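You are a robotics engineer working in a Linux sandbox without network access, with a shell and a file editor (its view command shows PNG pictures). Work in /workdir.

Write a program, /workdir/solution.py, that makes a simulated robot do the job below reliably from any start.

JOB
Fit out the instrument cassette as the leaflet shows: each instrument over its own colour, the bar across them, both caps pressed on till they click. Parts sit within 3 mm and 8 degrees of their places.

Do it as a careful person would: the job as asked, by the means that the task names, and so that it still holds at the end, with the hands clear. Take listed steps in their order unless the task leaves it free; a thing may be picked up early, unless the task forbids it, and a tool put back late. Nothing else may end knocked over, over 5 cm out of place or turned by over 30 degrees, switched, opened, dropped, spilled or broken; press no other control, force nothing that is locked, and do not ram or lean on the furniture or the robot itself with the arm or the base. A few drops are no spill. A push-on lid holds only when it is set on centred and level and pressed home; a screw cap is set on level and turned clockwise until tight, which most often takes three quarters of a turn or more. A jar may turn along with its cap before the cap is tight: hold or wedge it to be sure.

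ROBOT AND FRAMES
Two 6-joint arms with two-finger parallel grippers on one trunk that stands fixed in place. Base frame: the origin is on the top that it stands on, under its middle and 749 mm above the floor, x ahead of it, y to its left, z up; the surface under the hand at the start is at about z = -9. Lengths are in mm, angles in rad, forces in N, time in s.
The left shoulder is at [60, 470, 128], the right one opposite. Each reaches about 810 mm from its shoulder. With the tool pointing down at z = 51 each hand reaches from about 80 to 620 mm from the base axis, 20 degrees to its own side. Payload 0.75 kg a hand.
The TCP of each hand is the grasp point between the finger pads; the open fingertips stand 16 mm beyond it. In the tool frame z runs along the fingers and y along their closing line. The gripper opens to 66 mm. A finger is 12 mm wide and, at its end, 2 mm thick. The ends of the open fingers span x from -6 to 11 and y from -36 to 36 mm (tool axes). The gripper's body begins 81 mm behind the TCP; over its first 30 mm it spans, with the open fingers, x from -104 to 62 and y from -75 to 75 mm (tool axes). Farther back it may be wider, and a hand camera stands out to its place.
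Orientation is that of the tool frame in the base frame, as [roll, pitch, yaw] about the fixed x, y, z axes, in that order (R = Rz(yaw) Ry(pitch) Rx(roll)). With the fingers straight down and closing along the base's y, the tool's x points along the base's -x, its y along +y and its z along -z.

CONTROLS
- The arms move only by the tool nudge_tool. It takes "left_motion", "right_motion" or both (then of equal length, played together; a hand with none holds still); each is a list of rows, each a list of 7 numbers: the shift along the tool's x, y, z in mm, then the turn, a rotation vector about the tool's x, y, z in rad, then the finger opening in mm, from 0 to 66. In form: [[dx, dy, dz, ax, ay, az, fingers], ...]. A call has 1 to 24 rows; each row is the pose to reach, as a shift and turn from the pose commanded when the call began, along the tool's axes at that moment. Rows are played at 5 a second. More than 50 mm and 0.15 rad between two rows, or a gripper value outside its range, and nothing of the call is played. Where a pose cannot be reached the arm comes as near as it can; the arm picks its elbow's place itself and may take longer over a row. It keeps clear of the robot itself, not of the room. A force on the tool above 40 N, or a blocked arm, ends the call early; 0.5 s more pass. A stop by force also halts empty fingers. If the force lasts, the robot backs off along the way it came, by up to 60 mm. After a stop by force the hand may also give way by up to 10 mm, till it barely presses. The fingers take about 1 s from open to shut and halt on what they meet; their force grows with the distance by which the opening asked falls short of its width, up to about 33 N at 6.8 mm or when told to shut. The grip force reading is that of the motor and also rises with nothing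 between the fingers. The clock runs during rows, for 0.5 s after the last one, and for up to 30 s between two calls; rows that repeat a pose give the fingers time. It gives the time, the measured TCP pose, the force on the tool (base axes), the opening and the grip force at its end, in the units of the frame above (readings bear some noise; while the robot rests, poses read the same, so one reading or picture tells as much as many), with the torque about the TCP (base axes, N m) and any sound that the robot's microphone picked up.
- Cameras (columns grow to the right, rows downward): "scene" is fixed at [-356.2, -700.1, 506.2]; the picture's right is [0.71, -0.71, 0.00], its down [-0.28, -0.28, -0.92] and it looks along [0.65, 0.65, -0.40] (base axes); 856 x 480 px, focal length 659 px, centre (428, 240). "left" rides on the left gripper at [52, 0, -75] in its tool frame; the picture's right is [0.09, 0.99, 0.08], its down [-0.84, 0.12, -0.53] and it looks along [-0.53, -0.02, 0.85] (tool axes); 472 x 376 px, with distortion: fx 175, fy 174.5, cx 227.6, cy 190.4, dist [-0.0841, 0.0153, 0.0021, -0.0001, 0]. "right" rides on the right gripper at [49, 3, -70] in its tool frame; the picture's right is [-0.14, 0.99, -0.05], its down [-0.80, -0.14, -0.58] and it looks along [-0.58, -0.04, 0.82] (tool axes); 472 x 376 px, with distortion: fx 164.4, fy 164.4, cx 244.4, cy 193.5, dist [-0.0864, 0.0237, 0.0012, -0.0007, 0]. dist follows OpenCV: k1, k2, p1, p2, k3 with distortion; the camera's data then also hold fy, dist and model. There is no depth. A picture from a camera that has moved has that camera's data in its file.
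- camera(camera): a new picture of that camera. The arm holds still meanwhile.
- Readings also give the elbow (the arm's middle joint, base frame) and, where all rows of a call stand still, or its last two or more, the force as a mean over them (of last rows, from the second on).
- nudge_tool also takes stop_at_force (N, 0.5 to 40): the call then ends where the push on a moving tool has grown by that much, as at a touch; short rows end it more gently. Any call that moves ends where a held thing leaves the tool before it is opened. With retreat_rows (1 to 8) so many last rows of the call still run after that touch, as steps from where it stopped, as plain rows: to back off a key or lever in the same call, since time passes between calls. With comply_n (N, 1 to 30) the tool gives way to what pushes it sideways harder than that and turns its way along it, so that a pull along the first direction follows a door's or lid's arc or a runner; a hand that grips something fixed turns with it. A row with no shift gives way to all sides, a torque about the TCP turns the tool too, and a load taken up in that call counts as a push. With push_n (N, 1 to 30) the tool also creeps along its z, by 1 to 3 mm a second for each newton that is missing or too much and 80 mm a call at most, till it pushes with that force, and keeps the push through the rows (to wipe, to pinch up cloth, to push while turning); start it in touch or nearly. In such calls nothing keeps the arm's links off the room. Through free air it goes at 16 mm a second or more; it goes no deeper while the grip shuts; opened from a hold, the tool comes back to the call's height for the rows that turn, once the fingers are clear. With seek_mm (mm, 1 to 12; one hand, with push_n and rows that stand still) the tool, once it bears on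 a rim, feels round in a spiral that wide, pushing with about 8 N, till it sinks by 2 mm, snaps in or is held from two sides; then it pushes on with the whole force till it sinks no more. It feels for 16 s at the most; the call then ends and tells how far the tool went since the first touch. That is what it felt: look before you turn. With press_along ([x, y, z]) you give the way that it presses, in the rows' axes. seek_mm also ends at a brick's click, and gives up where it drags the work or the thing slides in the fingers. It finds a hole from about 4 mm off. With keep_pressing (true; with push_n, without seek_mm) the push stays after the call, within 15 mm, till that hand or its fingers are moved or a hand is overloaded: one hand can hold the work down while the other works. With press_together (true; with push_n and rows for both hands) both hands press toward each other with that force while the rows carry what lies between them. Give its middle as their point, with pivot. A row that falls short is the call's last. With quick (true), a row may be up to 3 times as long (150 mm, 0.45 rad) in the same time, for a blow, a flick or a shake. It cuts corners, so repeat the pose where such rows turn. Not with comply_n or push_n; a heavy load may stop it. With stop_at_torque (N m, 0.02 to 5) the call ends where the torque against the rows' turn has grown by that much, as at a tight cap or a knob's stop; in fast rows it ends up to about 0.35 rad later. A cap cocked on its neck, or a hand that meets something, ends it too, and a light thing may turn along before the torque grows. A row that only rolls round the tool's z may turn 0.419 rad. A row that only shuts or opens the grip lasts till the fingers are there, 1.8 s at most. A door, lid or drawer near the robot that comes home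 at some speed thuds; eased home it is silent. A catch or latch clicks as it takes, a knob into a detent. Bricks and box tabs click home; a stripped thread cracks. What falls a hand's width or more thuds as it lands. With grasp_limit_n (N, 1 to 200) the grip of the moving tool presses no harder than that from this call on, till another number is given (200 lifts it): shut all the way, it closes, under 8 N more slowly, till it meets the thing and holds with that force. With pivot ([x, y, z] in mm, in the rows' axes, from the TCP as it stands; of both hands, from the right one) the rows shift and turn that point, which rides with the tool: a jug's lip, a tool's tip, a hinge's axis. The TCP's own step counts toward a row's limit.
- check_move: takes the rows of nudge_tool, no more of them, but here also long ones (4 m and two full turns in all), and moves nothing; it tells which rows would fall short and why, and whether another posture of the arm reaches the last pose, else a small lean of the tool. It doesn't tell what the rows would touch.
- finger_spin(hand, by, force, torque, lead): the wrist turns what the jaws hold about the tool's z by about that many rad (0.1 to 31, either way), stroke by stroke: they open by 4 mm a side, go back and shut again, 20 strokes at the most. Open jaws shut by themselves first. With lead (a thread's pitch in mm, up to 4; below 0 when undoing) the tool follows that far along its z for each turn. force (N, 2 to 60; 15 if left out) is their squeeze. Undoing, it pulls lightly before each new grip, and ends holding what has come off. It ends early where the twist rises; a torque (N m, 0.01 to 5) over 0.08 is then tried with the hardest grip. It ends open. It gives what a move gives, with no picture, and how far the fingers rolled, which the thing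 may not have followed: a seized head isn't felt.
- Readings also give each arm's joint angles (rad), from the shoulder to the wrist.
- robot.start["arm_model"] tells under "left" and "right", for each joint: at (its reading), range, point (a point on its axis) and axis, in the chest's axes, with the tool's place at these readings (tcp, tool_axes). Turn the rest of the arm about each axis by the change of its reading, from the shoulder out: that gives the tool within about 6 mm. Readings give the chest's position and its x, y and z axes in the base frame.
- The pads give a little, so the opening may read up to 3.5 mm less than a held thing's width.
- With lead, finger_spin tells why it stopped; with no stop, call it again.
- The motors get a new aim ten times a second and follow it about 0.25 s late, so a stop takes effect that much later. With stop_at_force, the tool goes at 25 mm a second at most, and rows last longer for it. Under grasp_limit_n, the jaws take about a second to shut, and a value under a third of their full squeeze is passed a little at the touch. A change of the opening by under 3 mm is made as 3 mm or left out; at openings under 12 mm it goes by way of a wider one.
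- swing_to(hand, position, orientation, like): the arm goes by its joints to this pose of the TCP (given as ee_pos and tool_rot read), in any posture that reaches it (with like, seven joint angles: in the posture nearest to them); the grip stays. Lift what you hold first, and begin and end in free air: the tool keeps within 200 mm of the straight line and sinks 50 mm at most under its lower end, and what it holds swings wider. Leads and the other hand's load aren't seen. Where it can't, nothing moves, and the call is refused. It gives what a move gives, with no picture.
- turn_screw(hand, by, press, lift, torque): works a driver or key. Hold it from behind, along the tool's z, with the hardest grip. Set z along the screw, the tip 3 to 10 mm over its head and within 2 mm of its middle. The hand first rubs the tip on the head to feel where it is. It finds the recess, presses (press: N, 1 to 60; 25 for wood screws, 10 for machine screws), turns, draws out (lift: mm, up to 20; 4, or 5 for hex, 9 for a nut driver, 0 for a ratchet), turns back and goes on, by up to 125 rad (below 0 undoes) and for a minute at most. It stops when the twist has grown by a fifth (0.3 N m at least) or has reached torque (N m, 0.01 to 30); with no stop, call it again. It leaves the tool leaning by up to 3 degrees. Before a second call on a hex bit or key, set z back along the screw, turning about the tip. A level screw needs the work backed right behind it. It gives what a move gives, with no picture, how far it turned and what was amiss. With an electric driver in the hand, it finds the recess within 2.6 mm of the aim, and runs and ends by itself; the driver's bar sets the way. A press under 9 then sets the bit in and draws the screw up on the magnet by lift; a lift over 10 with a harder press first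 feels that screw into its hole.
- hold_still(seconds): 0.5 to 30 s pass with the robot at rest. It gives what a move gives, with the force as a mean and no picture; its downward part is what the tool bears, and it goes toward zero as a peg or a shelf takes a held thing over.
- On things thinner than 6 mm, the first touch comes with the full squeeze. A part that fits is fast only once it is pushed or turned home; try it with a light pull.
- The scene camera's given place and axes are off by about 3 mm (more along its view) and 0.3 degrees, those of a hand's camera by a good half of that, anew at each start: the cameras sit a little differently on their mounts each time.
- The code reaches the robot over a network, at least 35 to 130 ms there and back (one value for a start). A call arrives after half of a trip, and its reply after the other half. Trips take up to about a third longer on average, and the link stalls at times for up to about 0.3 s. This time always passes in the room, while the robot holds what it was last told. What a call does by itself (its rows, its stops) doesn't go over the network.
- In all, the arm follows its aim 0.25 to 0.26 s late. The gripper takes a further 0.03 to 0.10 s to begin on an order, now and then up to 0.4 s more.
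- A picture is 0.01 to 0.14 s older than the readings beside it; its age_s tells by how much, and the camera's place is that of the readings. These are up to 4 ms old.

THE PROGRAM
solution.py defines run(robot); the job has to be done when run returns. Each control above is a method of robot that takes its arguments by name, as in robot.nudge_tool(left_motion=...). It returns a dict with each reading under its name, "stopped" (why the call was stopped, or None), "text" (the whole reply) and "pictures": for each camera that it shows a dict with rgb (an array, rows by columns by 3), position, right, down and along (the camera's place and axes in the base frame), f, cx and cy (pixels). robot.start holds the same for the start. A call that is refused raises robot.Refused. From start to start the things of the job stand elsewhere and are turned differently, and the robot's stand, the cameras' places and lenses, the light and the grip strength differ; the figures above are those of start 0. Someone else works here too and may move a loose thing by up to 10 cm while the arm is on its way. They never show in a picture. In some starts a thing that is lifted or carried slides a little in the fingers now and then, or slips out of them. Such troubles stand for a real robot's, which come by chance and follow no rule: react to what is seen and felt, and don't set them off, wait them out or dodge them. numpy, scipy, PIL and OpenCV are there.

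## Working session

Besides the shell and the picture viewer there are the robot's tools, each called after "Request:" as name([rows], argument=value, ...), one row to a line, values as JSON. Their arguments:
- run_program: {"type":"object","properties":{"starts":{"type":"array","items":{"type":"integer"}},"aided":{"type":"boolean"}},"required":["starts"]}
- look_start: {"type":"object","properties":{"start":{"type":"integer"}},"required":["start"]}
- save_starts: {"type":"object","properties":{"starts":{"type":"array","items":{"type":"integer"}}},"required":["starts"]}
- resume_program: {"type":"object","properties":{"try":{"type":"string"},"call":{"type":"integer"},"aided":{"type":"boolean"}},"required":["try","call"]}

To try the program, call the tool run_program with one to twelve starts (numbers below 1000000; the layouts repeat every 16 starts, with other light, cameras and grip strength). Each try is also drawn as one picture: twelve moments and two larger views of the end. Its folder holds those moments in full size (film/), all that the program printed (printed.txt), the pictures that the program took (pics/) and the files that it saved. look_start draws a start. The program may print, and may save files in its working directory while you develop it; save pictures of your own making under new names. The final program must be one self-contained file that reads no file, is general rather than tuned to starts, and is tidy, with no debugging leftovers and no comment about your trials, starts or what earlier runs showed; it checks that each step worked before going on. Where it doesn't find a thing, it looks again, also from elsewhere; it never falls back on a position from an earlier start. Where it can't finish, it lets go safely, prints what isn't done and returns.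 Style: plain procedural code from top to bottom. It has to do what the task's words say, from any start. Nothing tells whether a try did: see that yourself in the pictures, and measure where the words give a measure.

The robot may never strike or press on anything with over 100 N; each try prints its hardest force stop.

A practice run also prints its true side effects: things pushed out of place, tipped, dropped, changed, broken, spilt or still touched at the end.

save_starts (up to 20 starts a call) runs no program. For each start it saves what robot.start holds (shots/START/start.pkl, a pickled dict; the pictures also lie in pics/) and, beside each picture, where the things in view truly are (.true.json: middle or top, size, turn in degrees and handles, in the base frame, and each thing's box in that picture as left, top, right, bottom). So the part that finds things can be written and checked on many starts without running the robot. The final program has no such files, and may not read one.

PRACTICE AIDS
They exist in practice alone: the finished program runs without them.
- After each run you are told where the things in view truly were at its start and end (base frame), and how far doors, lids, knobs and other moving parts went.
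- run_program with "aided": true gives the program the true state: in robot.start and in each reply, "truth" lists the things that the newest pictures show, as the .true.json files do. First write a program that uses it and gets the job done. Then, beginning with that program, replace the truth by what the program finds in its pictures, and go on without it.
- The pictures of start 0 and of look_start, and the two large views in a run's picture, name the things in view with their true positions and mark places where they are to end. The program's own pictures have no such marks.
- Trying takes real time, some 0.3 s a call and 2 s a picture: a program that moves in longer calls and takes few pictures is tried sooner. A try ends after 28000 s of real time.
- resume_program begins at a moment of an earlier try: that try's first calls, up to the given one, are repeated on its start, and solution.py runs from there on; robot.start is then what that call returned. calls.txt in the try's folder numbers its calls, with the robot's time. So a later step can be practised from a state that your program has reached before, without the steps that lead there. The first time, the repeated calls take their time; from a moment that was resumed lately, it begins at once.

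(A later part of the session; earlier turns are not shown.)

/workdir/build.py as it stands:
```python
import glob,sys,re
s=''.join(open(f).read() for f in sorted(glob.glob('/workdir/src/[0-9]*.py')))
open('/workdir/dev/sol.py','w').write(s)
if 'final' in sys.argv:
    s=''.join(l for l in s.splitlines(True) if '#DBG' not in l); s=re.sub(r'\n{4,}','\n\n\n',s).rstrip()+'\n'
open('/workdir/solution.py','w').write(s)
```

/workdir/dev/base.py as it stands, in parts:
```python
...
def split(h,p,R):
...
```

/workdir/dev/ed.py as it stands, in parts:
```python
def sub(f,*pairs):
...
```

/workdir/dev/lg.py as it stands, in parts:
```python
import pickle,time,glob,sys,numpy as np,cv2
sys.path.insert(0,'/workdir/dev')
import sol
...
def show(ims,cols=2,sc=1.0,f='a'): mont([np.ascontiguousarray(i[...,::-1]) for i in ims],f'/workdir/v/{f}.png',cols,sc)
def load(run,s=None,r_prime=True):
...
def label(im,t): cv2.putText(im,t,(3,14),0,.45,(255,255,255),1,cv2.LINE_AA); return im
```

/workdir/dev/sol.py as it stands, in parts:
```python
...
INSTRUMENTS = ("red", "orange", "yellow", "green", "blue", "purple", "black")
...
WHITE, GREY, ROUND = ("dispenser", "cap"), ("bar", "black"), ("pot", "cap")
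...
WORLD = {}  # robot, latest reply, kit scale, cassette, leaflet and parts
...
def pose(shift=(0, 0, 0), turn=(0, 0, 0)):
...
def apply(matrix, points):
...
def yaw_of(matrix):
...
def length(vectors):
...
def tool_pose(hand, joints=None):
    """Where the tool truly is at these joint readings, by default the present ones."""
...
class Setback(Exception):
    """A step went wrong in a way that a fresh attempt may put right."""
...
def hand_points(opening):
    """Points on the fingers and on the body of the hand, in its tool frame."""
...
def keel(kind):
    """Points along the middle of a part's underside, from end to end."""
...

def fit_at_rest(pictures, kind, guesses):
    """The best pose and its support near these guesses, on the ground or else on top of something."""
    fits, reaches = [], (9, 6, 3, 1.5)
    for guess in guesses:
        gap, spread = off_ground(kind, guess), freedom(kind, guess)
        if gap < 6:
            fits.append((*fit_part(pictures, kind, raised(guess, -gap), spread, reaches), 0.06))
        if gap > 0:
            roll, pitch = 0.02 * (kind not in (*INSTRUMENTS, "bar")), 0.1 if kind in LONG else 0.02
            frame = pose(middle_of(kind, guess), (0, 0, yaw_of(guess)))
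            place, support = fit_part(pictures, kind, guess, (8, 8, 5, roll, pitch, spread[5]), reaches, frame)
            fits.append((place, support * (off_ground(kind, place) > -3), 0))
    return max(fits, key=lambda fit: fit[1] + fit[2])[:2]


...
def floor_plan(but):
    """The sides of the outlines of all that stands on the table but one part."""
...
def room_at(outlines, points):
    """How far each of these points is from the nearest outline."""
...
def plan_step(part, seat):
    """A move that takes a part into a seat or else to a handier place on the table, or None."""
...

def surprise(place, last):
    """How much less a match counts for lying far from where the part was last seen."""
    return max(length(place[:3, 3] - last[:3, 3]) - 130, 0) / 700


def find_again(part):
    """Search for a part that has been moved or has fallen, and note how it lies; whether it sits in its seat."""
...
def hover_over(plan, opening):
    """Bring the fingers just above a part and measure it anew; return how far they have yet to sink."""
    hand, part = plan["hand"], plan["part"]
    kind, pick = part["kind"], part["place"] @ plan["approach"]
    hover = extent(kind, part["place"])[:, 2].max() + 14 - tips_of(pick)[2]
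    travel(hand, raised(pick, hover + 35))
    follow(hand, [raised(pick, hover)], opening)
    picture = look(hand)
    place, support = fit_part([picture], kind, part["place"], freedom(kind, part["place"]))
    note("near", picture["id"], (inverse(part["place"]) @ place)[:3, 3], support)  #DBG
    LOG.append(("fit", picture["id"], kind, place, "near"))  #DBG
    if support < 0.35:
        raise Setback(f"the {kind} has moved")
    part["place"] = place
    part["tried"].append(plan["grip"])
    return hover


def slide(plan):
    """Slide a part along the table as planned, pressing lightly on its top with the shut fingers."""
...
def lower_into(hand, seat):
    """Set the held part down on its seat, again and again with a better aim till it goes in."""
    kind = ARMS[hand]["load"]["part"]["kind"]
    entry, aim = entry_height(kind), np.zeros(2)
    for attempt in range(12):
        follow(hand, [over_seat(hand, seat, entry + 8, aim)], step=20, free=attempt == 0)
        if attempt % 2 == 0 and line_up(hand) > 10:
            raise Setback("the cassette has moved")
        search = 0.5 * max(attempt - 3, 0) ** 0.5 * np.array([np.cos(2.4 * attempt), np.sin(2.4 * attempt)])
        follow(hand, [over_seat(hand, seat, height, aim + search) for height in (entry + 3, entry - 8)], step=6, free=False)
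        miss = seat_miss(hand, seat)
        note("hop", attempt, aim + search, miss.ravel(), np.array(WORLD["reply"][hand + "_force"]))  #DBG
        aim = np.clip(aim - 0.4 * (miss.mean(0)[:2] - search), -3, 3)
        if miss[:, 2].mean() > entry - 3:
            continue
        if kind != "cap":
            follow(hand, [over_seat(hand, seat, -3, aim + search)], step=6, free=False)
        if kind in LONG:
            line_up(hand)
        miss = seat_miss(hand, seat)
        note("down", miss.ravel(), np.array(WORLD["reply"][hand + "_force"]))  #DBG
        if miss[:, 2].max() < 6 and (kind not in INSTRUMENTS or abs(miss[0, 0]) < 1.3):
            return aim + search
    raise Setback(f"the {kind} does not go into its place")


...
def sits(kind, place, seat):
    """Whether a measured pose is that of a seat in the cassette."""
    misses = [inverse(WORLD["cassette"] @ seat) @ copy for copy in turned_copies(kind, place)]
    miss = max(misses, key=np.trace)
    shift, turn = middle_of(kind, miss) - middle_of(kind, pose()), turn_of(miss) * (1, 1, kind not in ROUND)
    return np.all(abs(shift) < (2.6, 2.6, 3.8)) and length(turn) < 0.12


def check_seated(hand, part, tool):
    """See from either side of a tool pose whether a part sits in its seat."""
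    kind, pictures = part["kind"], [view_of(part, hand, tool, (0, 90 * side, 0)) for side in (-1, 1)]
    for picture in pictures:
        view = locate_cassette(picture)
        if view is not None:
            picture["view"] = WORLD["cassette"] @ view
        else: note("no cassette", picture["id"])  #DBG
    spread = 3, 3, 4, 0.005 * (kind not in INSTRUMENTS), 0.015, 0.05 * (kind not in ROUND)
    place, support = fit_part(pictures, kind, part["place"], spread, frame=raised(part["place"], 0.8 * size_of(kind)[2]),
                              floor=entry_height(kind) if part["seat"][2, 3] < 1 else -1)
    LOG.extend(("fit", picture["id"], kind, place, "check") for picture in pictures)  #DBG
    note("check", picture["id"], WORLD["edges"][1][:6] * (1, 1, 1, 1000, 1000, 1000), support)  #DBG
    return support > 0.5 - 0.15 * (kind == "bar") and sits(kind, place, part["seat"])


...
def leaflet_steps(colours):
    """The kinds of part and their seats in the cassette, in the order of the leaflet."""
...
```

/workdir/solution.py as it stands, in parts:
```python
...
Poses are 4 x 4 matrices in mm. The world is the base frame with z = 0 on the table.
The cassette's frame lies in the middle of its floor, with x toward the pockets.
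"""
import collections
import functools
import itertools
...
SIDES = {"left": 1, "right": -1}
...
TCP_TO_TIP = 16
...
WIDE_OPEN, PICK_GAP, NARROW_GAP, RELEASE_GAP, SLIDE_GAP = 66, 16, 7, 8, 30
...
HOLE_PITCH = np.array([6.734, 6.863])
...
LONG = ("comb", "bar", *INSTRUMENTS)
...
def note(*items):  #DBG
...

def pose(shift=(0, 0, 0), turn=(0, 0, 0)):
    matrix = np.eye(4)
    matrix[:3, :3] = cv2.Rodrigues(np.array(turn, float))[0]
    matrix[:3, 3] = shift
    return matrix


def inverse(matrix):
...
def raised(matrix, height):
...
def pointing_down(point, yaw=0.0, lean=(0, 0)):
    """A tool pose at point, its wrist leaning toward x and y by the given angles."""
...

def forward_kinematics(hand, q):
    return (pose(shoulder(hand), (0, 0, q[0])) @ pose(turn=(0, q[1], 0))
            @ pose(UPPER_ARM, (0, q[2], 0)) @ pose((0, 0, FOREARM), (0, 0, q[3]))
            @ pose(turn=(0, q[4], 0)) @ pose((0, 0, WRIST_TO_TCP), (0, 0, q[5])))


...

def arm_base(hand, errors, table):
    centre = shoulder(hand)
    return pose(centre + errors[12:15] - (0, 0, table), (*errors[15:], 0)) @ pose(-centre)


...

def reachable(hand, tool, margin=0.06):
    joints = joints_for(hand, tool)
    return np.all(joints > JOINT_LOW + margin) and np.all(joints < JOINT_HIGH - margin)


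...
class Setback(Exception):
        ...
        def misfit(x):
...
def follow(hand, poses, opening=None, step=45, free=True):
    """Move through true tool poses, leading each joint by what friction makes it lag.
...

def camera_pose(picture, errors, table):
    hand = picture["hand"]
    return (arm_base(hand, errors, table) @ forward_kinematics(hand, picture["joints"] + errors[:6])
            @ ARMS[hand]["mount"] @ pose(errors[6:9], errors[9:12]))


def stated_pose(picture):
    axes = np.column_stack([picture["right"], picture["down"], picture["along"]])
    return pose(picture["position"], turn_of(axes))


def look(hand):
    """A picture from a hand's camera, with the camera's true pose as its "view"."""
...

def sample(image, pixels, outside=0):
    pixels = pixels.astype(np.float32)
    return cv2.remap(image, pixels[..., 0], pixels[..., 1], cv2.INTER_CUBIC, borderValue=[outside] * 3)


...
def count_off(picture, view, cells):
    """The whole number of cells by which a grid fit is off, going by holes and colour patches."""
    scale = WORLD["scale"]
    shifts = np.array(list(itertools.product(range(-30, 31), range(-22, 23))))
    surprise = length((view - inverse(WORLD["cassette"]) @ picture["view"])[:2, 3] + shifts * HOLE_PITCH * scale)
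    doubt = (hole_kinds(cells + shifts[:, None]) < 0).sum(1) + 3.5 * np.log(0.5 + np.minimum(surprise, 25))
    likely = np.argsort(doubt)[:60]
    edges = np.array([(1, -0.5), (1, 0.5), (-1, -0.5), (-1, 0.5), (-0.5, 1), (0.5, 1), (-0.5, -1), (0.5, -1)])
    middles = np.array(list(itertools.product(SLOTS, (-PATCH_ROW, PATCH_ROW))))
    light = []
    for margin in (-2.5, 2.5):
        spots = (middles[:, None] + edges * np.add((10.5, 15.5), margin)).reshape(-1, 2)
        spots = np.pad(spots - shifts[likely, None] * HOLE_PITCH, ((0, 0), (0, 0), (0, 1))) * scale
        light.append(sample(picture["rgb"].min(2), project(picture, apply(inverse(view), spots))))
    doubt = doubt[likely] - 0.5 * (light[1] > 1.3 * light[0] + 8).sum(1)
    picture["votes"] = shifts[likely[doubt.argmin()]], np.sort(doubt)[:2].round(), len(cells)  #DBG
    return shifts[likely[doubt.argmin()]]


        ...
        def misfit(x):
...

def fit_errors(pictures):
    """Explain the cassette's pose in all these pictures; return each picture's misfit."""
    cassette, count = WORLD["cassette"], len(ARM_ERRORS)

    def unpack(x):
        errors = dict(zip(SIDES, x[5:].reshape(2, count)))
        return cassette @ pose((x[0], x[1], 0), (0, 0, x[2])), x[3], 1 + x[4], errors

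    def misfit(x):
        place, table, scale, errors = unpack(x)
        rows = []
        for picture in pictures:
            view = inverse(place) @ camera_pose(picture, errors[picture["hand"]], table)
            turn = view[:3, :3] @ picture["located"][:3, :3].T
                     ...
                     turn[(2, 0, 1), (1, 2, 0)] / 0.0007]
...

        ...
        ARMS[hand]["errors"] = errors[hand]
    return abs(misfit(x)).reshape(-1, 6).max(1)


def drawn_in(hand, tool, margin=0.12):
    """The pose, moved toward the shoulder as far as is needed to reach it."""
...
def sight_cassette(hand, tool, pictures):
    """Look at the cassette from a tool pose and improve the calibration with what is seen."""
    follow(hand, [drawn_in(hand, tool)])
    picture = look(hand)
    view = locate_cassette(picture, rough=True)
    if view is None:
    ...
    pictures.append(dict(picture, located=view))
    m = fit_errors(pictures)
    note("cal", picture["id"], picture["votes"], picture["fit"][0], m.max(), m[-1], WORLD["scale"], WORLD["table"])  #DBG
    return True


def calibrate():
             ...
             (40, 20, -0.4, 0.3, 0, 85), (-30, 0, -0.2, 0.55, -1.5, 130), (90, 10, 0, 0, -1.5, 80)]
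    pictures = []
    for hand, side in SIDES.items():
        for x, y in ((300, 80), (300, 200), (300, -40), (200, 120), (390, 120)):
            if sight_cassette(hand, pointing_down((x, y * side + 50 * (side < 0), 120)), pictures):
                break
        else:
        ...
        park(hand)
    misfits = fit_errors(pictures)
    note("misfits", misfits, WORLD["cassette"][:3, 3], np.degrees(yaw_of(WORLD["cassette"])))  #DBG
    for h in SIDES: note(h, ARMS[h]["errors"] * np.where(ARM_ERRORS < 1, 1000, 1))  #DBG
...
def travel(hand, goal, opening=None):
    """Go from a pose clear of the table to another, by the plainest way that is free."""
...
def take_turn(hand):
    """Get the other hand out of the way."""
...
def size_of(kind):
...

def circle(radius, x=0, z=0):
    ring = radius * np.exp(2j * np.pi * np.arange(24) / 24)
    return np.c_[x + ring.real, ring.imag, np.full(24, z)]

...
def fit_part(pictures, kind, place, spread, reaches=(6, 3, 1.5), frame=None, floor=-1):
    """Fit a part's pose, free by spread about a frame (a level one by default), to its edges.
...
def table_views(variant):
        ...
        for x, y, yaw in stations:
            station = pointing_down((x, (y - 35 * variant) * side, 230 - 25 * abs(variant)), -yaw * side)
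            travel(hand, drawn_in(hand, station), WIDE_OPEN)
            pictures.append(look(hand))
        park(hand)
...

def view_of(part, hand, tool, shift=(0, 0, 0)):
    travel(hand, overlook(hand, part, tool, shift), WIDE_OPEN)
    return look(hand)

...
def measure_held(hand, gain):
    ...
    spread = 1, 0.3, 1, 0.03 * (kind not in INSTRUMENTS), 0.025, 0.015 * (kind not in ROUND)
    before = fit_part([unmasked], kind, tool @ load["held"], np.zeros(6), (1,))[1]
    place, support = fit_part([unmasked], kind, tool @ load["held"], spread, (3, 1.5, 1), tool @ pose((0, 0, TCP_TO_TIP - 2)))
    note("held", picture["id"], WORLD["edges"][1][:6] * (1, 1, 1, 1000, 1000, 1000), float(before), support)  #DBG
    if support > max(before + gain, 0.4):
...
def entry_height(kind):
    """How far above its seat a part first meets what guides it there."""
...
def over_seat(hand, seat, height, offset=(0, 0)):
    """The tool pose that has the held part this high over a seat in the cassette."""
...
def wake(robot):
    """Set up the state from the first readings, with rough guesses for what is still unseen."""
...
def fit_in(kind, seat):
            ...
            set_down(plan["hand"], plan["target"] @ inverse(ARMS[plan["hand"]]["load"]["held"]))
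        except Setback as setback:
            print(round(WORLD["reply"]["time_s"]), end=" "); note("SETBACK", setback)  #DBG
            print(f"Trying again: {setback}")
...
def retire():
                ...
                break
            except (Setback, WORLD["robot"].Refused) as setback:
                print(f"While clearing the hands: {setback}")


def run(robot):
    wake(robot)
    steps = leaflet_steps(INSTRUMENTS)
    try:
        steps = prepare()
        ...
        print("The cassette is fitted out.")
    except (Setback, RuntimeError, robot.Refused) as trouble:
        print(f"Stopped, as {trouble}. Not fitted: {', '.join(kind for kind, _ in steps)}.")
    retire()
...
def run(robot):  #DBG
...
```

```bash
cd /workdir && python3 - <<'E'
import sys; sys.path.insert(0,'/workdir/dev')
from ed import *
sub('70','''        if miss[:, 2].mean() > entry - 3:
''','''        if miss[:, 2].mean() > entry - (1.5 if kind == "comb" and attempt > 1 else 3):
''','''    return support > 0.5 - 0.15 * (kind == "bar") and sits''','''    return support > {"bar": 0.36, "black": 0.43}.get(kind, 0.5) and sits''',
'''(2.6, 2.6, 3.8))''','''(2.6, 2.6, 3.8 if kind in GREY else 3))''',
'''    if support < 0.35:
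        raise Setback(f"the {kind} has moved")
    part["place"] = place
    part["tried"].append(plan["grip"])
''','''    part["tried"].append(plan["grip"])
    if support < 0.35:
        raise Setback(f"the {kind} has moved")
    part["place"] = place
''')
sub('68','''def surprise(place, last):
    """How much less a match counts for lying far from where the part was last seen."""
    return max(length(place[:3, 3] - last[:3, 3]) - 130, 0) / 700


''','')
sub('60','''def fit_at_rest(pictures, kind, guesses):
    """The best pose and its support near these guesses, on the ground or else on top of something."""''','''def surprise(place, expected):
    """How much less a match counts for lying far from where the part is expected."""
    return max(length(place[:3, 3] - expected[:3, 3]) - 130, 0) / 700


def fit_at_rest(pictures, kind, guesses):
    """The best pose, on the ground or on top of something, and its support. The first guess is the likeliest."""''',
'''key=lambda fit: fit[1] + fit[2])[:2]''','''key=lambda fit: fit[1] + fit[2] - surprise(fit[0], guesses[0]))[:2]''')
E
python3 build.py; ls shots | tr '\n' ' '; ls shots/0 shots/0/pics; cat dev/f5.py; cd dev; python3 - <<'E'
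from lg import *
ims=[label(cv2.imread(glob.glob('/workdir/shots/%d/pics/*scene.png'%s)[0])[60:440,100:800,::-1].copy(),str(s)) for s in range(16)]
show(ims,4,0.7)
E
```

```text
0 1 10 11 12 13 14 15 16 17 2 25 3 32 33 4 41 49 5 6 7 8 9 shots/0:
pics
start.pkl

shots/0/pics:
000_left.json
000_left.png
000_left.true.json
000_right.json
000_right.png
000_right.true.json
000_scene.json
000_scene.png
000_scene.true.json
from lg import *
from c3 import kind
def setup(r,s):
    L,P=load(r,s); T=truth(P[:36])
    T=[t for i,t in enumerate(T) if not any(u['name']==t['name'] and length(np.subtract(u['centre'][:2],t['centre'][:2]))<25 for u in T[:i])]
    WORLD['leaflets']=find_leaflets(np.vstack([stereo_points(P[18],P[19]),stereo_points(P[20],P[21])]))
    WORLD['parts']=[dict(tried=[],kind=kind(t),place=at(*t['centre'][:2],t['yaw']+90*(kind(t) in INSTRUMENTS),RACK_HEIGHT*(kind(t) in INSTRUMENTS))) for t in T if kind(t) in KINDS]
    WORLD['rails']=rack_rails(WORLD['parts']); WORLD['walls']=find_walls([prep(p) for p in P[22:29]]); return L,P
if __name__=='__main__':
  for d in sorted(glob.glob('/workdir/runs/025_*')+glob.glob('/workdir/runs/022_start[578]')+glob.glob('/workdir/runs/019_start1'))[int(sys.argv[1])::2]:
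    r,s=int(d[14:17]),int(d.split('start')[1]); L,P=setup(r,s); o=[]
    for k,seat in leaflet_steps(INSTRUMENTS):
        pl=[b for p in WORLD['parts'] if p['kind']==k and 'seat' not in p for b in [plan_step(p,seat)] if b]
        if not pl: o.append(k+' NONE'); continue
        b=min(pl,key=lambda b:b['cost']); p=b['part']; note_obstacles(p); rm=[]
        if 'way' in b: o.append(k+' SLIDE'); continue
        for t,g in ((p['place']@b['approach'],b['gap']),(b['target']@b['grip'],RELEASE_GAP)): rm.append(min(clearance(b['hand'],raised(t,h),b['width']+g) for h in (30,16,8,0))); o+=[WORLD['tight']]*int(rm[-1]<2.5)
        if b['cost']>2.8 or min(rm)<1: o.append('%s %s%.1f rm%.0f/%.0f ln%.2f;'%(k[:4],b['hand'][0],b['cost'],*rm,abs(b['approach'][2,1])))
        p.update(seat=seat,place=WORLD['cassette']@seat)
    print(s,*o,flush=True)
```

View /workdir/v/a.png

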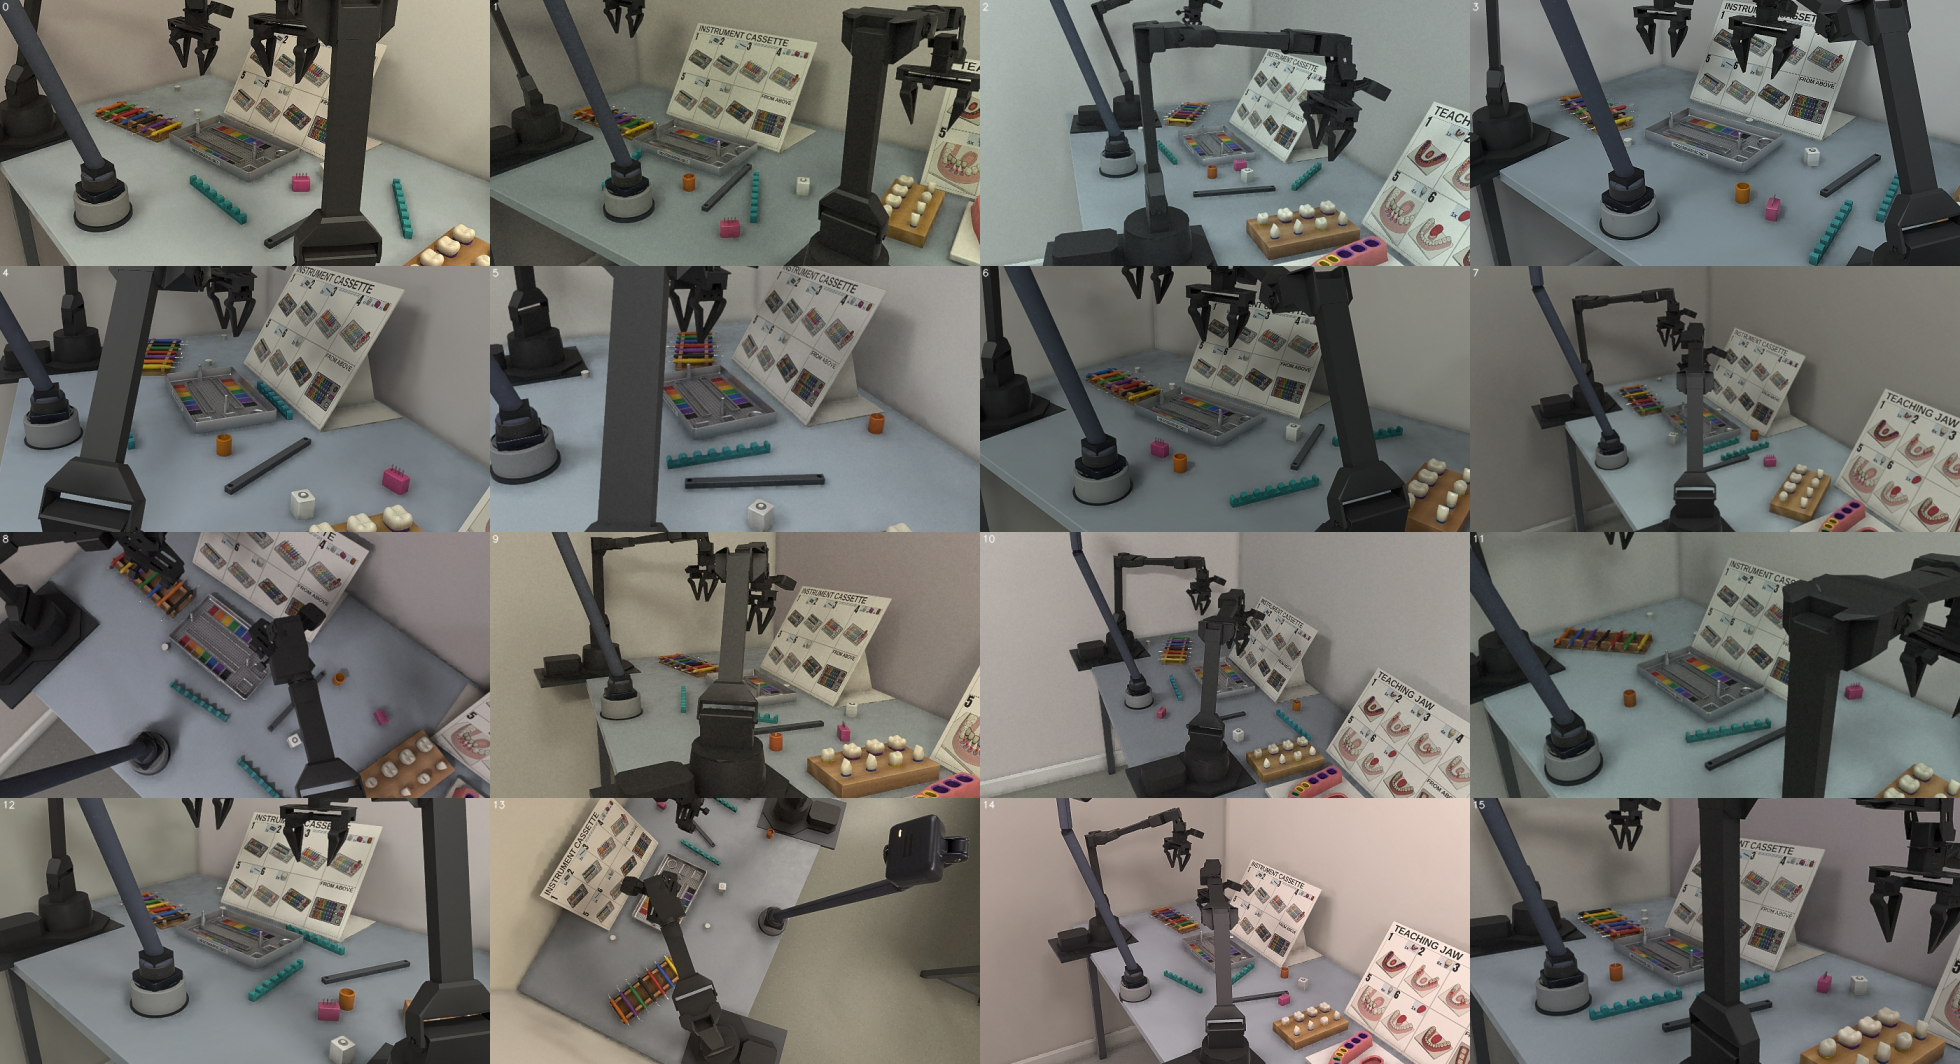

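```bash
cd /workdir/dev && cat > q7.py <<'E'
from lg import *
import copy
runs=[(33,s) for s in (65,34,36,37,39,40,57,42,44,46,48,51)]+[(26,13),(26,15),(26,27)]
def world(r,s):
    L,P=load(r,s,False); W=pickle.loads([e for e in L if e[0]=='world'][0][1]); WORLD.update(W); return W
pos=collections.defaultdict(list); gaps=[]
grp=lambda k:'cap' if k=='cap' else 'long' if k in('comb','bar') else 'acc'
for r,s in runs:
    W=world(r,s)
    for p in W['parts']:
        if p['kind'] in INSTRUMENTS: continue
        pos[grp(p['kind'])].append(p['place'][:2,3]-WORLD['cassette'][:2,3]*0)
        gaps.append(room_at(floor_plan(p),apply(p['place'],keel(p['kind']))).min())
if sys.argv[1]=='0': print('gaps',np.sort(gaps)[:14]); [print(k,np.min(v,0),np.max(v,0)) for k,v in pos.items()]
rng=np.random.default_rng(int(sys.argv[1])); t0=time.time(); n=collections.Counter()
while time.time()-t0<500:
    r,s=runs[rng.integers(len(runs))]; W=world(r,s); steps=leaflet_steps(INSTRUMENTS)
    for i,(k,seat) in enumerate(steps):
        p=[p for p in WORLD['parts'] if p['kind']==k and 'seat' not in p][0]
        if k not in INSTRUMENTS:
            out=floor_plan(p); V=pos[grp(k)]
            while 1:
                place=pose((*(V[rng.integers(len(V))]+rng.normal(0,25,2)),0),(0,0,rng.uniform(0,6.28)))
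                if room_at(out,apply(place,keel(k))).min()>12: break
            p['place']=place; b=plan_step(p,seat); res='none' if not b else 'slide' if 'way' in b else 'direct' if 'seat' in b else 'via'
            n[k,res]+=1
            if res in('none','slide'): print(r,s,k,res,place[:2,3],'yaw %.0f'%np.degrees(yaw_of(place)),'room %.0f'%room_at(out,apply(place,keel(k))).min(),'leaflet',np.array(WORLD['leaflets'][0])[[0,4],:2].ravel().round(),flush=True)
        p.update(seat=seat,place=WORLD['cassette']@seat)
print(sorted(n.items()))
E
(OMP_NUM_THREADS=1 python3 q7.py 0 > q7a.txt 2>&1 & OMP_NUM_THREADS=1 python3 q7.py 1 > q7b.txt 2>&1; wait); cat q7a.txt q7b.txt
```

```text
gaps [13.92 15.32 15.53 15.91 16.07 16.29 16.58 17.03 17.05 17.41 17.9  19.37 20.01 20.14]
long [  98.7  -431.12] [497.77 138.84]
acc [  41.61 -404.17] [620.55 109.15]
cap [ 22.6  -37.81] [603.28 604.26]
33 36 cap none [ 50.62 588.61] yaw -164 room 18 leaflet [ 502. -188.  497.  305.]
26 13 cap none [141.75 593.83] yaw -162 room 30 leaflet [ 517. -200.  578.  248.]
33 57 cap none [152.64 558.33] yaw -17 room 26 leaflet [ 496. -261.  562.  222.]
33 42 cap slide [173.62 556.41] yaw -130 room 34 leaflet [ 451. -254.  478.  217.]
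26 15 cap slide [137.36 604.27] yaw -9 room 36 leaflet [ 460. -134.  395.  355.]
33 36 cap none [137.12 588.97] yaw 53 room 24 leaflet [ 502. -188.  497.  305.]
[(('bar', 'direct'), 148), (('bur holder', 'direct'), 145), (('bur holder', 'via'), 3), (('cap', 'direct'), 289), (('cap', 'none'), 4), (('cap', 'slide'), 2), (('cap', 'via'), 1), (('comb', 'direct'), 296), (('dispenser', 'direct'), 148), (('pot', 'direct'), 148)]
26 15 cap slide [557.42 376.7 ] yaw 83 room 12 leaflet [ 460. -134.  395.  355.]
33 42 cap none [159.11 564.44] yaw -51 room 29 leaflet [ 451. -254.  478.  217.]
33 42 cap slide [169.13 566.26] yaw 166 room 32 leaflet [ 451. -254.  478.  217.]
33 34 cap slide [123.61 581.84] yaw -152 room 17 leaflet [473. -87. 414. 397.]
33 40 cap none [137.59 585.1 ] yaw -137 room 14 leaflet [ 510. -153.  492.  306.]
26 13 cap none [103.08 602.26] yaw -66 room 22 leaflet [ 517. -200.  578.  248.]
[(('bar', 'direct'), 151), (('bur holder', 'direct'), 151), (('cap', 'direct'), 296), (('cap', 'none'), 3), (('cap', 'slide'), 3), (('comb', 'direct'), 302), (('dispenser', 'direct'), 151), (('pot', 'direct'), 151)]
```

```bash
cd /workdir && python3 - <<'E'
import sys; sys.path.insert(0,'/workdir/dev')
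from ed import *
sub('40','''    follow(hand, [drawn_in(hand, tool)])
    picture = look(hand)
''','''    tool = drawn_in(hand, tool)
    if not reachable(hand, tool, margin=0):
        return False
    follow(hand, [tool])
    picture = look(hand)
''','''    m = fit_errors(pictures)
    note("cal", picture["id"], picture["votes"], picture["fit"][0], m.max(), m[-1], WORLD["scale"], WORLD["table"])  #DBG
''','''    fit_errors(pictures)
    note("cal", picture["id"], picture["votes"], picture["fit"][0], WORLD["scale"], WORLD["table"])  #DBG
''','''    misfits = fit_errors(pictures)
    note("misfits", misfits, WORLD''','''    note("misfits", WORLD''',
'''    """Explain the cassette's pose in all these pictures; return each picture's misfit."""''','''    """Fit the arms' errors, the table's height and the cassette's pose and scale to all these pictures."""''',
'''    return abs(misfit(x)).reshape(-1, 6).max(1)
''','')
sub('90','''        except Setback as setback:
            print(round''','''        except (Setback, WORLD["robot"].Refused) as setback:
            print(round''','''    except (Setback, RuntimeError, robot.Refused) as trouble:
''','''    except Exception as trouble:
        print(traceback.format_exc()[-500:])  #DBG
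''')
E
python3 build.py final; cat > dev/lint.py <<'E'
import ast,builtins,collections,re
src=open('/workdir/solution.py').read(); T=ast.parse(src)
loads=collections.Counter(n.id for n in ast.walk(T) if isinstance(n,ast.Name) and isinstance(n.ctx,ast.Load))
top=set()
for n in T.body:
    if isinstance(n,(ast.FunctionDef,ast.ClassDef)): top.add(n.name)
    elif isinstance(n,(ast.Import,ast.ImportFrom)): top|={a.asname or a.name for a in n.names}
    else: top|={m.id for m in ast.walk(n) if isinstance(m,ast.Name) and isinstance(m.ctx,ast.Store)}
print('unused top',[t for t in top if not loads[t]])
for f in T.body:
    if isinstance(f,ast.FunctionDef):
        st={m.id for m in ast.walk(f) if isinstance(m,ast.Name) and isinstance(m.ctx,ast.Store)}|{a.arg for a in ast.walk(f) if isinstance(a,ast.arg)}|{g.name for g in ast.walk(f) if isinstance(g,(ast.FunctionDef,ast.ExceptHandler)) and g is not f}
        ld={m.id for m in ast.walk(f) if isinstance(m,ast.Name) and isinstance(m.ctx,ast.Load)}
        if st-ld-{'_'}: print(f.name,'unused',st-ld-{'_'})
        if ld-st-top-set(dir(builtins)): print(f.name,'undefined',ld-st-top-set(dir(builtins)))
        if st&top: print(f.name,'shadows',st&top)
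print('no doc',[f.name for f in T.body if isinstance(f,ast.FunctionDef) and not ast.get_docstring(f) and f.end_lineno-f.lineno>1])
L=src.split('\n'); print(len(L),'lines',len(src),'chars')
for i,l in enumerate(L):
    if len(l)>120: print(i+1,len(l),l.strip()[:200])
E
python3 dev/lint.py
```

```text
unused top ['run']
count_off shadows {'surprise'}
no doc ['pose', 'forward_kinematics', 'arm_base', 'reachable', 'camera_pose', 'stated_pose', 'sample', 'circle', 'view_of', 'run']
1770 lines 88515 chars
85 123 MARKS = {"bar": (104, 0, 11.4), "bur holder": (0, 0, 33.5), "cap": (0, 0, 0), "dispenser": (0, 0, 31.3), "pot": (0, 0, 33)}
605 125 colours.append(np.where(sample(picture["free"], pixels)[..., None] > 0.9, sample(picture["colour"], pixels), np.nan))
697 122 columns = [[(c.real, c.imag, z) for c in centre + radius * ring for z in (0, top)] for centre, radius, top in columns]
777 134 detours = [[drawn_in(hand, pose((x, min(middle[1], 380), middle[2]) - end[:3, 3]) @ end) for end in ends] for x in (330, 250)]
782 127 steps = [q for a, b in zip(knots, knots[1:]) for q in np.linspace(a, b, 2 + int(length((a - b) * (9, 9, 9, 4, 4, 3))))]
1110 121 changes = [pose((x, 0, 0)) for x in (0, 15, -15)] if kind in LONG else [pose(turn=(0, 0, 0.8 * i)) for i in range(4)]
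1158 127 return [(abs(x * np.cos(yaw) + 2) / 10 - 1.1, (x * WORLD["scale"], 0, 8), yaw, size[1]) for x in TEETH for yaw in ways]
1244 121 tips = inverse(place) @ pointing_down(apply(place, spot) + (0, 0, 3), yaw_of(place) + np.pi * (quarter // 2))
1279 121 best = dict(option, part=part, hand=hand, cost=min(costs), target=targets[np.argmin(costs)] @ option["rest"])
1471 126 place, support = fit_part([unmasked], kind, tool @ load["held"], spread, (3, 1.5, 1), tool @ pose((0, 0, TCP_TO_TIP - 2)))
1592 124 follow(hand, [over_seat(hand, seat, height, aim + search) for height in (entry + 3, entry - 8)], step=6, free=False)
1644 121 place, support = fit_part(pictures, kind, part["place"], spread, frame=raised(part["place"], 0.8 * size_of(kind)[2]),
```

```bash
cd /workdir/dev && cat > q8.py <<'E'
from lg import *
runs=[(33,s) for s in (65,34,36,37,39,40,57,42,44,46,48,51)]+[(26,13),(26,15),(26,27)]
for r,s in runs:
    L,P=load(r,s,False); W=pickle.loads([e for e in L if e[0]=='world'][0][1]); WORLD.update(W)
    H=[ConvexHull(h) for h in W['leaflets']+W['walls']]; o=[]; n=0
    for e in L:
        if e[0]=='world': break
        if e[0]=='pic': n=e[1]['id']+1
        if e[0]=='goal':
            pts=apply(tool_pose(e[1],e[2]),np.vstack(hand_points(66)))
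            d=[(pts@h.equations[:,:3].T+h.equations[:,3]).max(1).min() for h in H]
            o.append((round(min(d)),n,int(np.argmin(d))))
    print(r,s,WORLD['cassette'][:2,3].round(),sorted(o)[:5])
E
python3 q8.py
```

```text
33 65 [311.  93.] [(41, 27, 3), (69, 26, 3), (78, 10, 0), (94, 17, 0), (101, 34, 1)]
33 34 [304. 115.] [(19, 27, 3), (49, 26, 3), (94, 1, 0), (102, 34, 3), (110, 10, 0)]
33 36 [353.  63.] [(106, 22, 2), (107, 27, 3), (108, 10, 0), (111, 1, 0), (117, 34, 3)]
33 37 [360.  93.] [(72, 34, 1), (92, 1, 0), (95, 10, 0), (105, 33, 3), (106, 17, 0)]
33 39 [374.  98.] [(104, 1, 0), (116, 10, 0), (117, 17, 0), (118, 8, 0), (118, 27, 3)]
33 40 [354.  36.] [(87, 22, 2), (100, 1, 0), (105, 34, 1), (108, 27, 0), (114, 10, 0)]
33 57 [384.   6.] [(66, 22, 1), (81, 34, 2), (95, 27, 1), (104, 10, 0), (107, 1, 0)]
33 42 [352.  31.] [(50, 34, 2), (75, 33, 2), (78, 22, 1), (79, 10, 0), (84, 1, 0)]
33 44 [314.  77.] [(61, 34, 3), (84, 33, 3), (89, 27, 3), (101, 26, 3), (113, 10, 0)]
33 46 [392. 107.] [(101, 1, 0), (117, 8, 0), (118, 10, 0), (120, 34, 1), (121, 17, 0)]
33 48 [374.  22.] [(60, 34, 2), (67, 22, 1), (83, 10, 0), (91, 33, 2), (94, 17, 0)]
33 51 [359.  59.] [(86, 34, 3), (117, 33, 3), (119, 10, 0), (129, 22, 2), (135, 17, 0)]
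26 13 [405.  20.] [(94, 22, 1), (98, 10, 0), (98, 34, 2), (107, 1, 0), (116, 17, 0)]
26 15 [302.  98.] [(45, 27, 3), (48, 26, 0), (89, 1, 0), (97, 10, 0), (99, 8, 0)]
26 27 [382.  73.] [(77, 10, 0), (86, 1, 0), (87, 17, 0), (93, 8, 0), (103, 33, 0)]
```

```bash
cd /workdir/dev && python3 - <<'E'
from lg import *
runs=[(33,s) for s in (65,34,36,37,39,40,57,42,44,46,48,51)]+[(26,13),(26,15),(26,27)]
for r,s in runs:
    L,P=load(r,s,False); W=pickle.loads([e for e in L if e[0]=='world'][0][1])
    print(s,[[(int(c[0]),int(c[1])) for c in w[2::4]] for w in W['leaflets']], 'xmax',int(max(p['place'][0,3] for p in W['parts'])))
E
```

```text
65 [[(603, -118), (614, 366)], [(707, -852), (667, -428)]] xmax 391
34 [[(644, -87), (585, 396)], [(724, -853), (671, -401)]] xmax 497
36 [[(675, -187), (670, 305)], [(697, -885), (684, -494)]] xmax 526
37 [[(652, -110), (683, 316)], [(611, -729), (623, -472)]] xmax 594
39 [[(691, -139), (687, 369)], [(707, -822), (693, -437)]] xmax 491
40 [[(682, -152), (665, 306)], [(666, -849), (666, -505)]] xmax 603
57 [[(667, -261), (734, 221)]] xmax 527
42 [[(624, -254), (651, 216)]] xmax 502
44 [[(632, -139), (655, 313)], [(607, -734), (614, -481)]] xmax 568
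46 [[(695, -138), (716, 358)], [(658, -900), (681, -439)]] xmax 579
48 [[(645, -244), (697, 218)]] xmax 561
51 [[(676, -192), (732, 300)], [(611, -755), (639, -494)]] xmax 498
13 [[(688, -199), (749, 247)]] xmax 570
15 [[(638, -134), (572, 354)], [(731, -894), (704, -441)]] xmax 545
27 [[(649, -181), (675, 249)], [(684, -818), (688, -504)]] xmax 620
```

```bash
cd /workdir && python3 - <<'E'
import sys; sys.path.insert(0,'/workdir/dev')
from ed import *
sub('00','''The cassette's frame lies in the middle of its floor, with x toward the pockets.
''','''The cassette's frame lies in the middle of its floor, with x toward the pockets.
A part's "place" is its pose in the world, its "seat" its pose in the cassette, and
"held" its pose in the tool's frame. "Support" tells how well a picture bears a pose out.
''','''MARKS = {"bar": (104, 0, 11.4), "bur holder": (0, 0, 33.5), "cap": (0, 0, 0), "dispenser": (0, 0, 31.3), "pot": (0, 0, 33)}
RACK_HEIGHT, CARRY_HEIGHT, SLIDE = 13.5, 62, 60
TEETH = (-65, -39, -13, 13, 39, 65)
SHARP_EDGE = 0.2
MAP_CELL = 2.0
''','''MARKS = {"bar": (104, 0, 11.4), "bur holder": (0, 0, 33.5), "cap": (0, 0, 0),
         "dispenser": (0, 0, 31.3), "pot": (0, 0, 33)}
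TEETH = (-65, -39, -13, 13, 39, 65)
RACK_HEIGHT, CARRY_HEIGHT, SLIDE = 13.5, 62, 60

SHARP_EDGE = 0.2  # the contrast from which an edge counts in full
MAP_CELL = 2.0  # the size of a cell in maps of the table
''')
sub('10','''def pose(shift=(0, 0, 0), turn=(0, 0, 0)):
''','''def pose(shift=(0, 0, 0), turn=(0, 0, 0)):
    """The pose with this position and rotation vector."""
''','''def forward_kinematics(hand, q):
''','''def forward_kinematics(hand, q):
    """The tool's pose at these joint angles, for an arm without errors."""
''','''def arm_base(hand, errors, table):
''','''def arm_base(hand, errors, table):
    """What takes poses from an arm's nominal base frame to the world."""
''','''def reachable(hand, tool, margin=0.06):
''','''def reachable(hand, tool, margin=0.06):
    """Whether all joints stay this far within their limits at a tool pose."""
''')
sub('30','''def camera_pose(picture, errors, table):
''','''def camera_pose(picture, errors, table):
    """Where a picture was truly taken from, given the arm's errors."""
''','''def stated_pose(picture):
''','''def stated_pose(picture):
    """Where a picture was taken from according to the robot."""
''','''def sample(image, pixels, outside=0):
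''','''def sample(image, pixels, outside=0):
    """An image's values at a grid of pixel positions."""
''')
sub('40','''    surprise = length((view - inverse(WORLD["cassette"]) @ picture["view"])[:2, 3] + shifts * HOLE_PITCH * scale)
''','''    moved = length((view - inverse(WORLD["cassette"]) @ picture["view"])[:2, 3] + shifts * HOLE_PITCH * scale)
''','np.minimum(surprise, 25)','np.minimum(moved, 25)',
'''        colours.append(np.where(sample(picture["free"], pixels)[..., None] > 0.9, sample(picture["colour"], pixels), np.nan))
''','''        seen = sample(picture["free"], pixels)[..., None] > 0.9
        colours.append(np.where(seen, sample(picture["colour"], pixels), np.nan))
''')
sub('50','''    columns = [[(c.real, c.imag, z) for c in centre + radius * ring for z in (0, top)] for centre, radius, top in columns]
''','''    columns = [[(c.real, c.imag, z) for c in centre + radius * ring for z in (0, top)]
               for centre, radius, top in columns]
''','''        detours = [[drawn_in(hand, pose((x, min(middle[1], 380), middle[2]) - end[:3, 3]) @ end) for end in ends] for x in (330, 250)]
''','''        detours = [[drawn_in(hand, pose((x, min(middle[1], 380), middle[2]) - end[:3, 3]) @ end) for end in ends]
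                   for x in (330, 250)]
''','''        steps = [q for a, b in zip(knots, knots[1:]) for q in np.linspace(a, b, 2 + int(length((a - b) * (9, 9, 9, 4, 4, 3))))]
''','''        steps = [q for a, b in zip(knots, knots[1:])
                 for q in np.linspace(a, b, 2 + int(length((a - b) * (9, 9, 9, 4, 4, 3))))]
''')
sub('55','''def circle(radius, x=0, z=0):
''','''def circle(radius, x=0, z=0):
    """Points on a level circle round (x, 0, z)."""
''')
sub('60','''    changes = [pose((x, 0, 0)) for x in (0, 15, -15)] if kind in LONG else [pose(turn=(0, 0, 0.8 * i)) for i in range(4)]
''','''    shifts, yaws = [pose((x, 0, 0)) for x in (0, 15, -15)], [pose(turn=(0, 0, 0.8 * i)) for i in range(4)]
    changes = shifts if kind in LONG else yaws
''')
sub('65','''        return [(abs(x * np.cos(yaw) + 2) / 10 - 1.1, (x * WORLD["scale"], 0, 8), yaw, size[1]) for x in TEETH for yaw in ways]
''','''        return [(abs(x * np.cos(yaw) + 2) / 10 - 1.1, (x * WORLD["scale"], 0, 8), yaw, size[1])
                for x in TEETH for yaw in ways]
''','''            tips = inverse(place) @ pointing_down(apply(place, spot) + (0, 0, 3), yaw_of(place) + np.pi * (quarter // 2))
            swings = [(tips, (0.78''','''            tips = pointing_down(apply(place, spot) + (0, 0, 3), yaw_of(place) + np.pi * (quarter // 2))
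            swings = [(inverse(place) @ tips, (0.78''','''            best = dict(option, part=part, hand=hand, cost=min(costs), target=targets[np.argmin(costs)] @ option["rest"])
''','''            target = targets[np.argmin(costs)] @ option["rest"]
            best = dict(option, part=part, hand=hand, cost=min(costs), target=target)
''')
sub('68','''    pictures = []
    for hand, side in SIDES.items():
        take_turn(hand)
''','''    leaflet = min([corner[0] for wedge in WORLD["leaflets"] for corner in wedge[2::4]], default=np.inf)
    pictures, farthest = [], max(leaflet - 150, 390)
    for hand, side in SIDES.items():
        take_turn(hand)
''','''            station = pointing_down((x, (y - 35 * variant) * side, 230 - 25 * abs(variant)), -yaw * side)
            travel(hand, drawn_in(hand, station), WIDE_OPEN)
''','''            station = min(x, farthest), (y - 35 * variant) * side, 230 - 25 * abs(variant)
            travel(hand, drawn_in(hand, pointing_down(station, -yaw * side)), WIDE_OPEN)
''','''def view_of(part, hand, tool, shift=(0, 0, 0)):
''','''def view_of(part, hand, tool, shift=(0, 0, 0)):
    """A picture of a part from above this pose of the tool."""
''')
sub('70','''    before = fit_part([unmasked], kind, tool @ load["held"], np.zeros(6), (1,))[1]
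    place, support = fit_part([unmasked], kind, tool @ load["held"], spread, (3, 1.5, 1), tool @ pose((0, 0, TCP_TO_TIP - 2)))
''','''    place, pads = tool @ load["held"], tool @ pose((0, 0, TCP_TO_TIP - 2))
    before = fit_part([unmasked], kind, place, np.zeros(6), (1,))[1]
    place, support = fit_part([unmasked], kind, place, spread, (3, 1.5, 1), frame=pads)
''','''        follow(hand, [over_seat(hand, seat, height, aim + search) for height in (entry + 3, entry - 8)], step=6, free=False)
''','''        follow(hand, [over_seat(hand, seat, entry + above, aim + search) for above in (3, -8)], step=6, free=False)
''','''    place, support = fit_part(pictures, kind, part["place"], spread, frame=raised(part["place"], 0.8 * size_of(kind)[2]),
                              floor=entry_height(kind) if part["seat"][2, 3] < 1 else -1)
''','''    frame, floor = raised(part["place"], 0.8 * size_of(kind)[2]), entry_height(kind) if part["seat"][2, 3] < 1 else -1
    place, support = fit_part(pictures, kind, part["place"], spread, frame=frame, floor=floor)
''')
sub('90','''def run(robot):
    wake(robot)
''','''def run(robot):
    """Do the job, or as much of it as can be done in order, and leave the hands clear."""
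    wake(robot)
''')
E
python3 build.py final; python3 dev/lint.py; python3 build.py; grep -n "DBG" solution.py | wc -l
```

```text
unused top ['run']
no doc []
1793 lines 89790 chars
59
```

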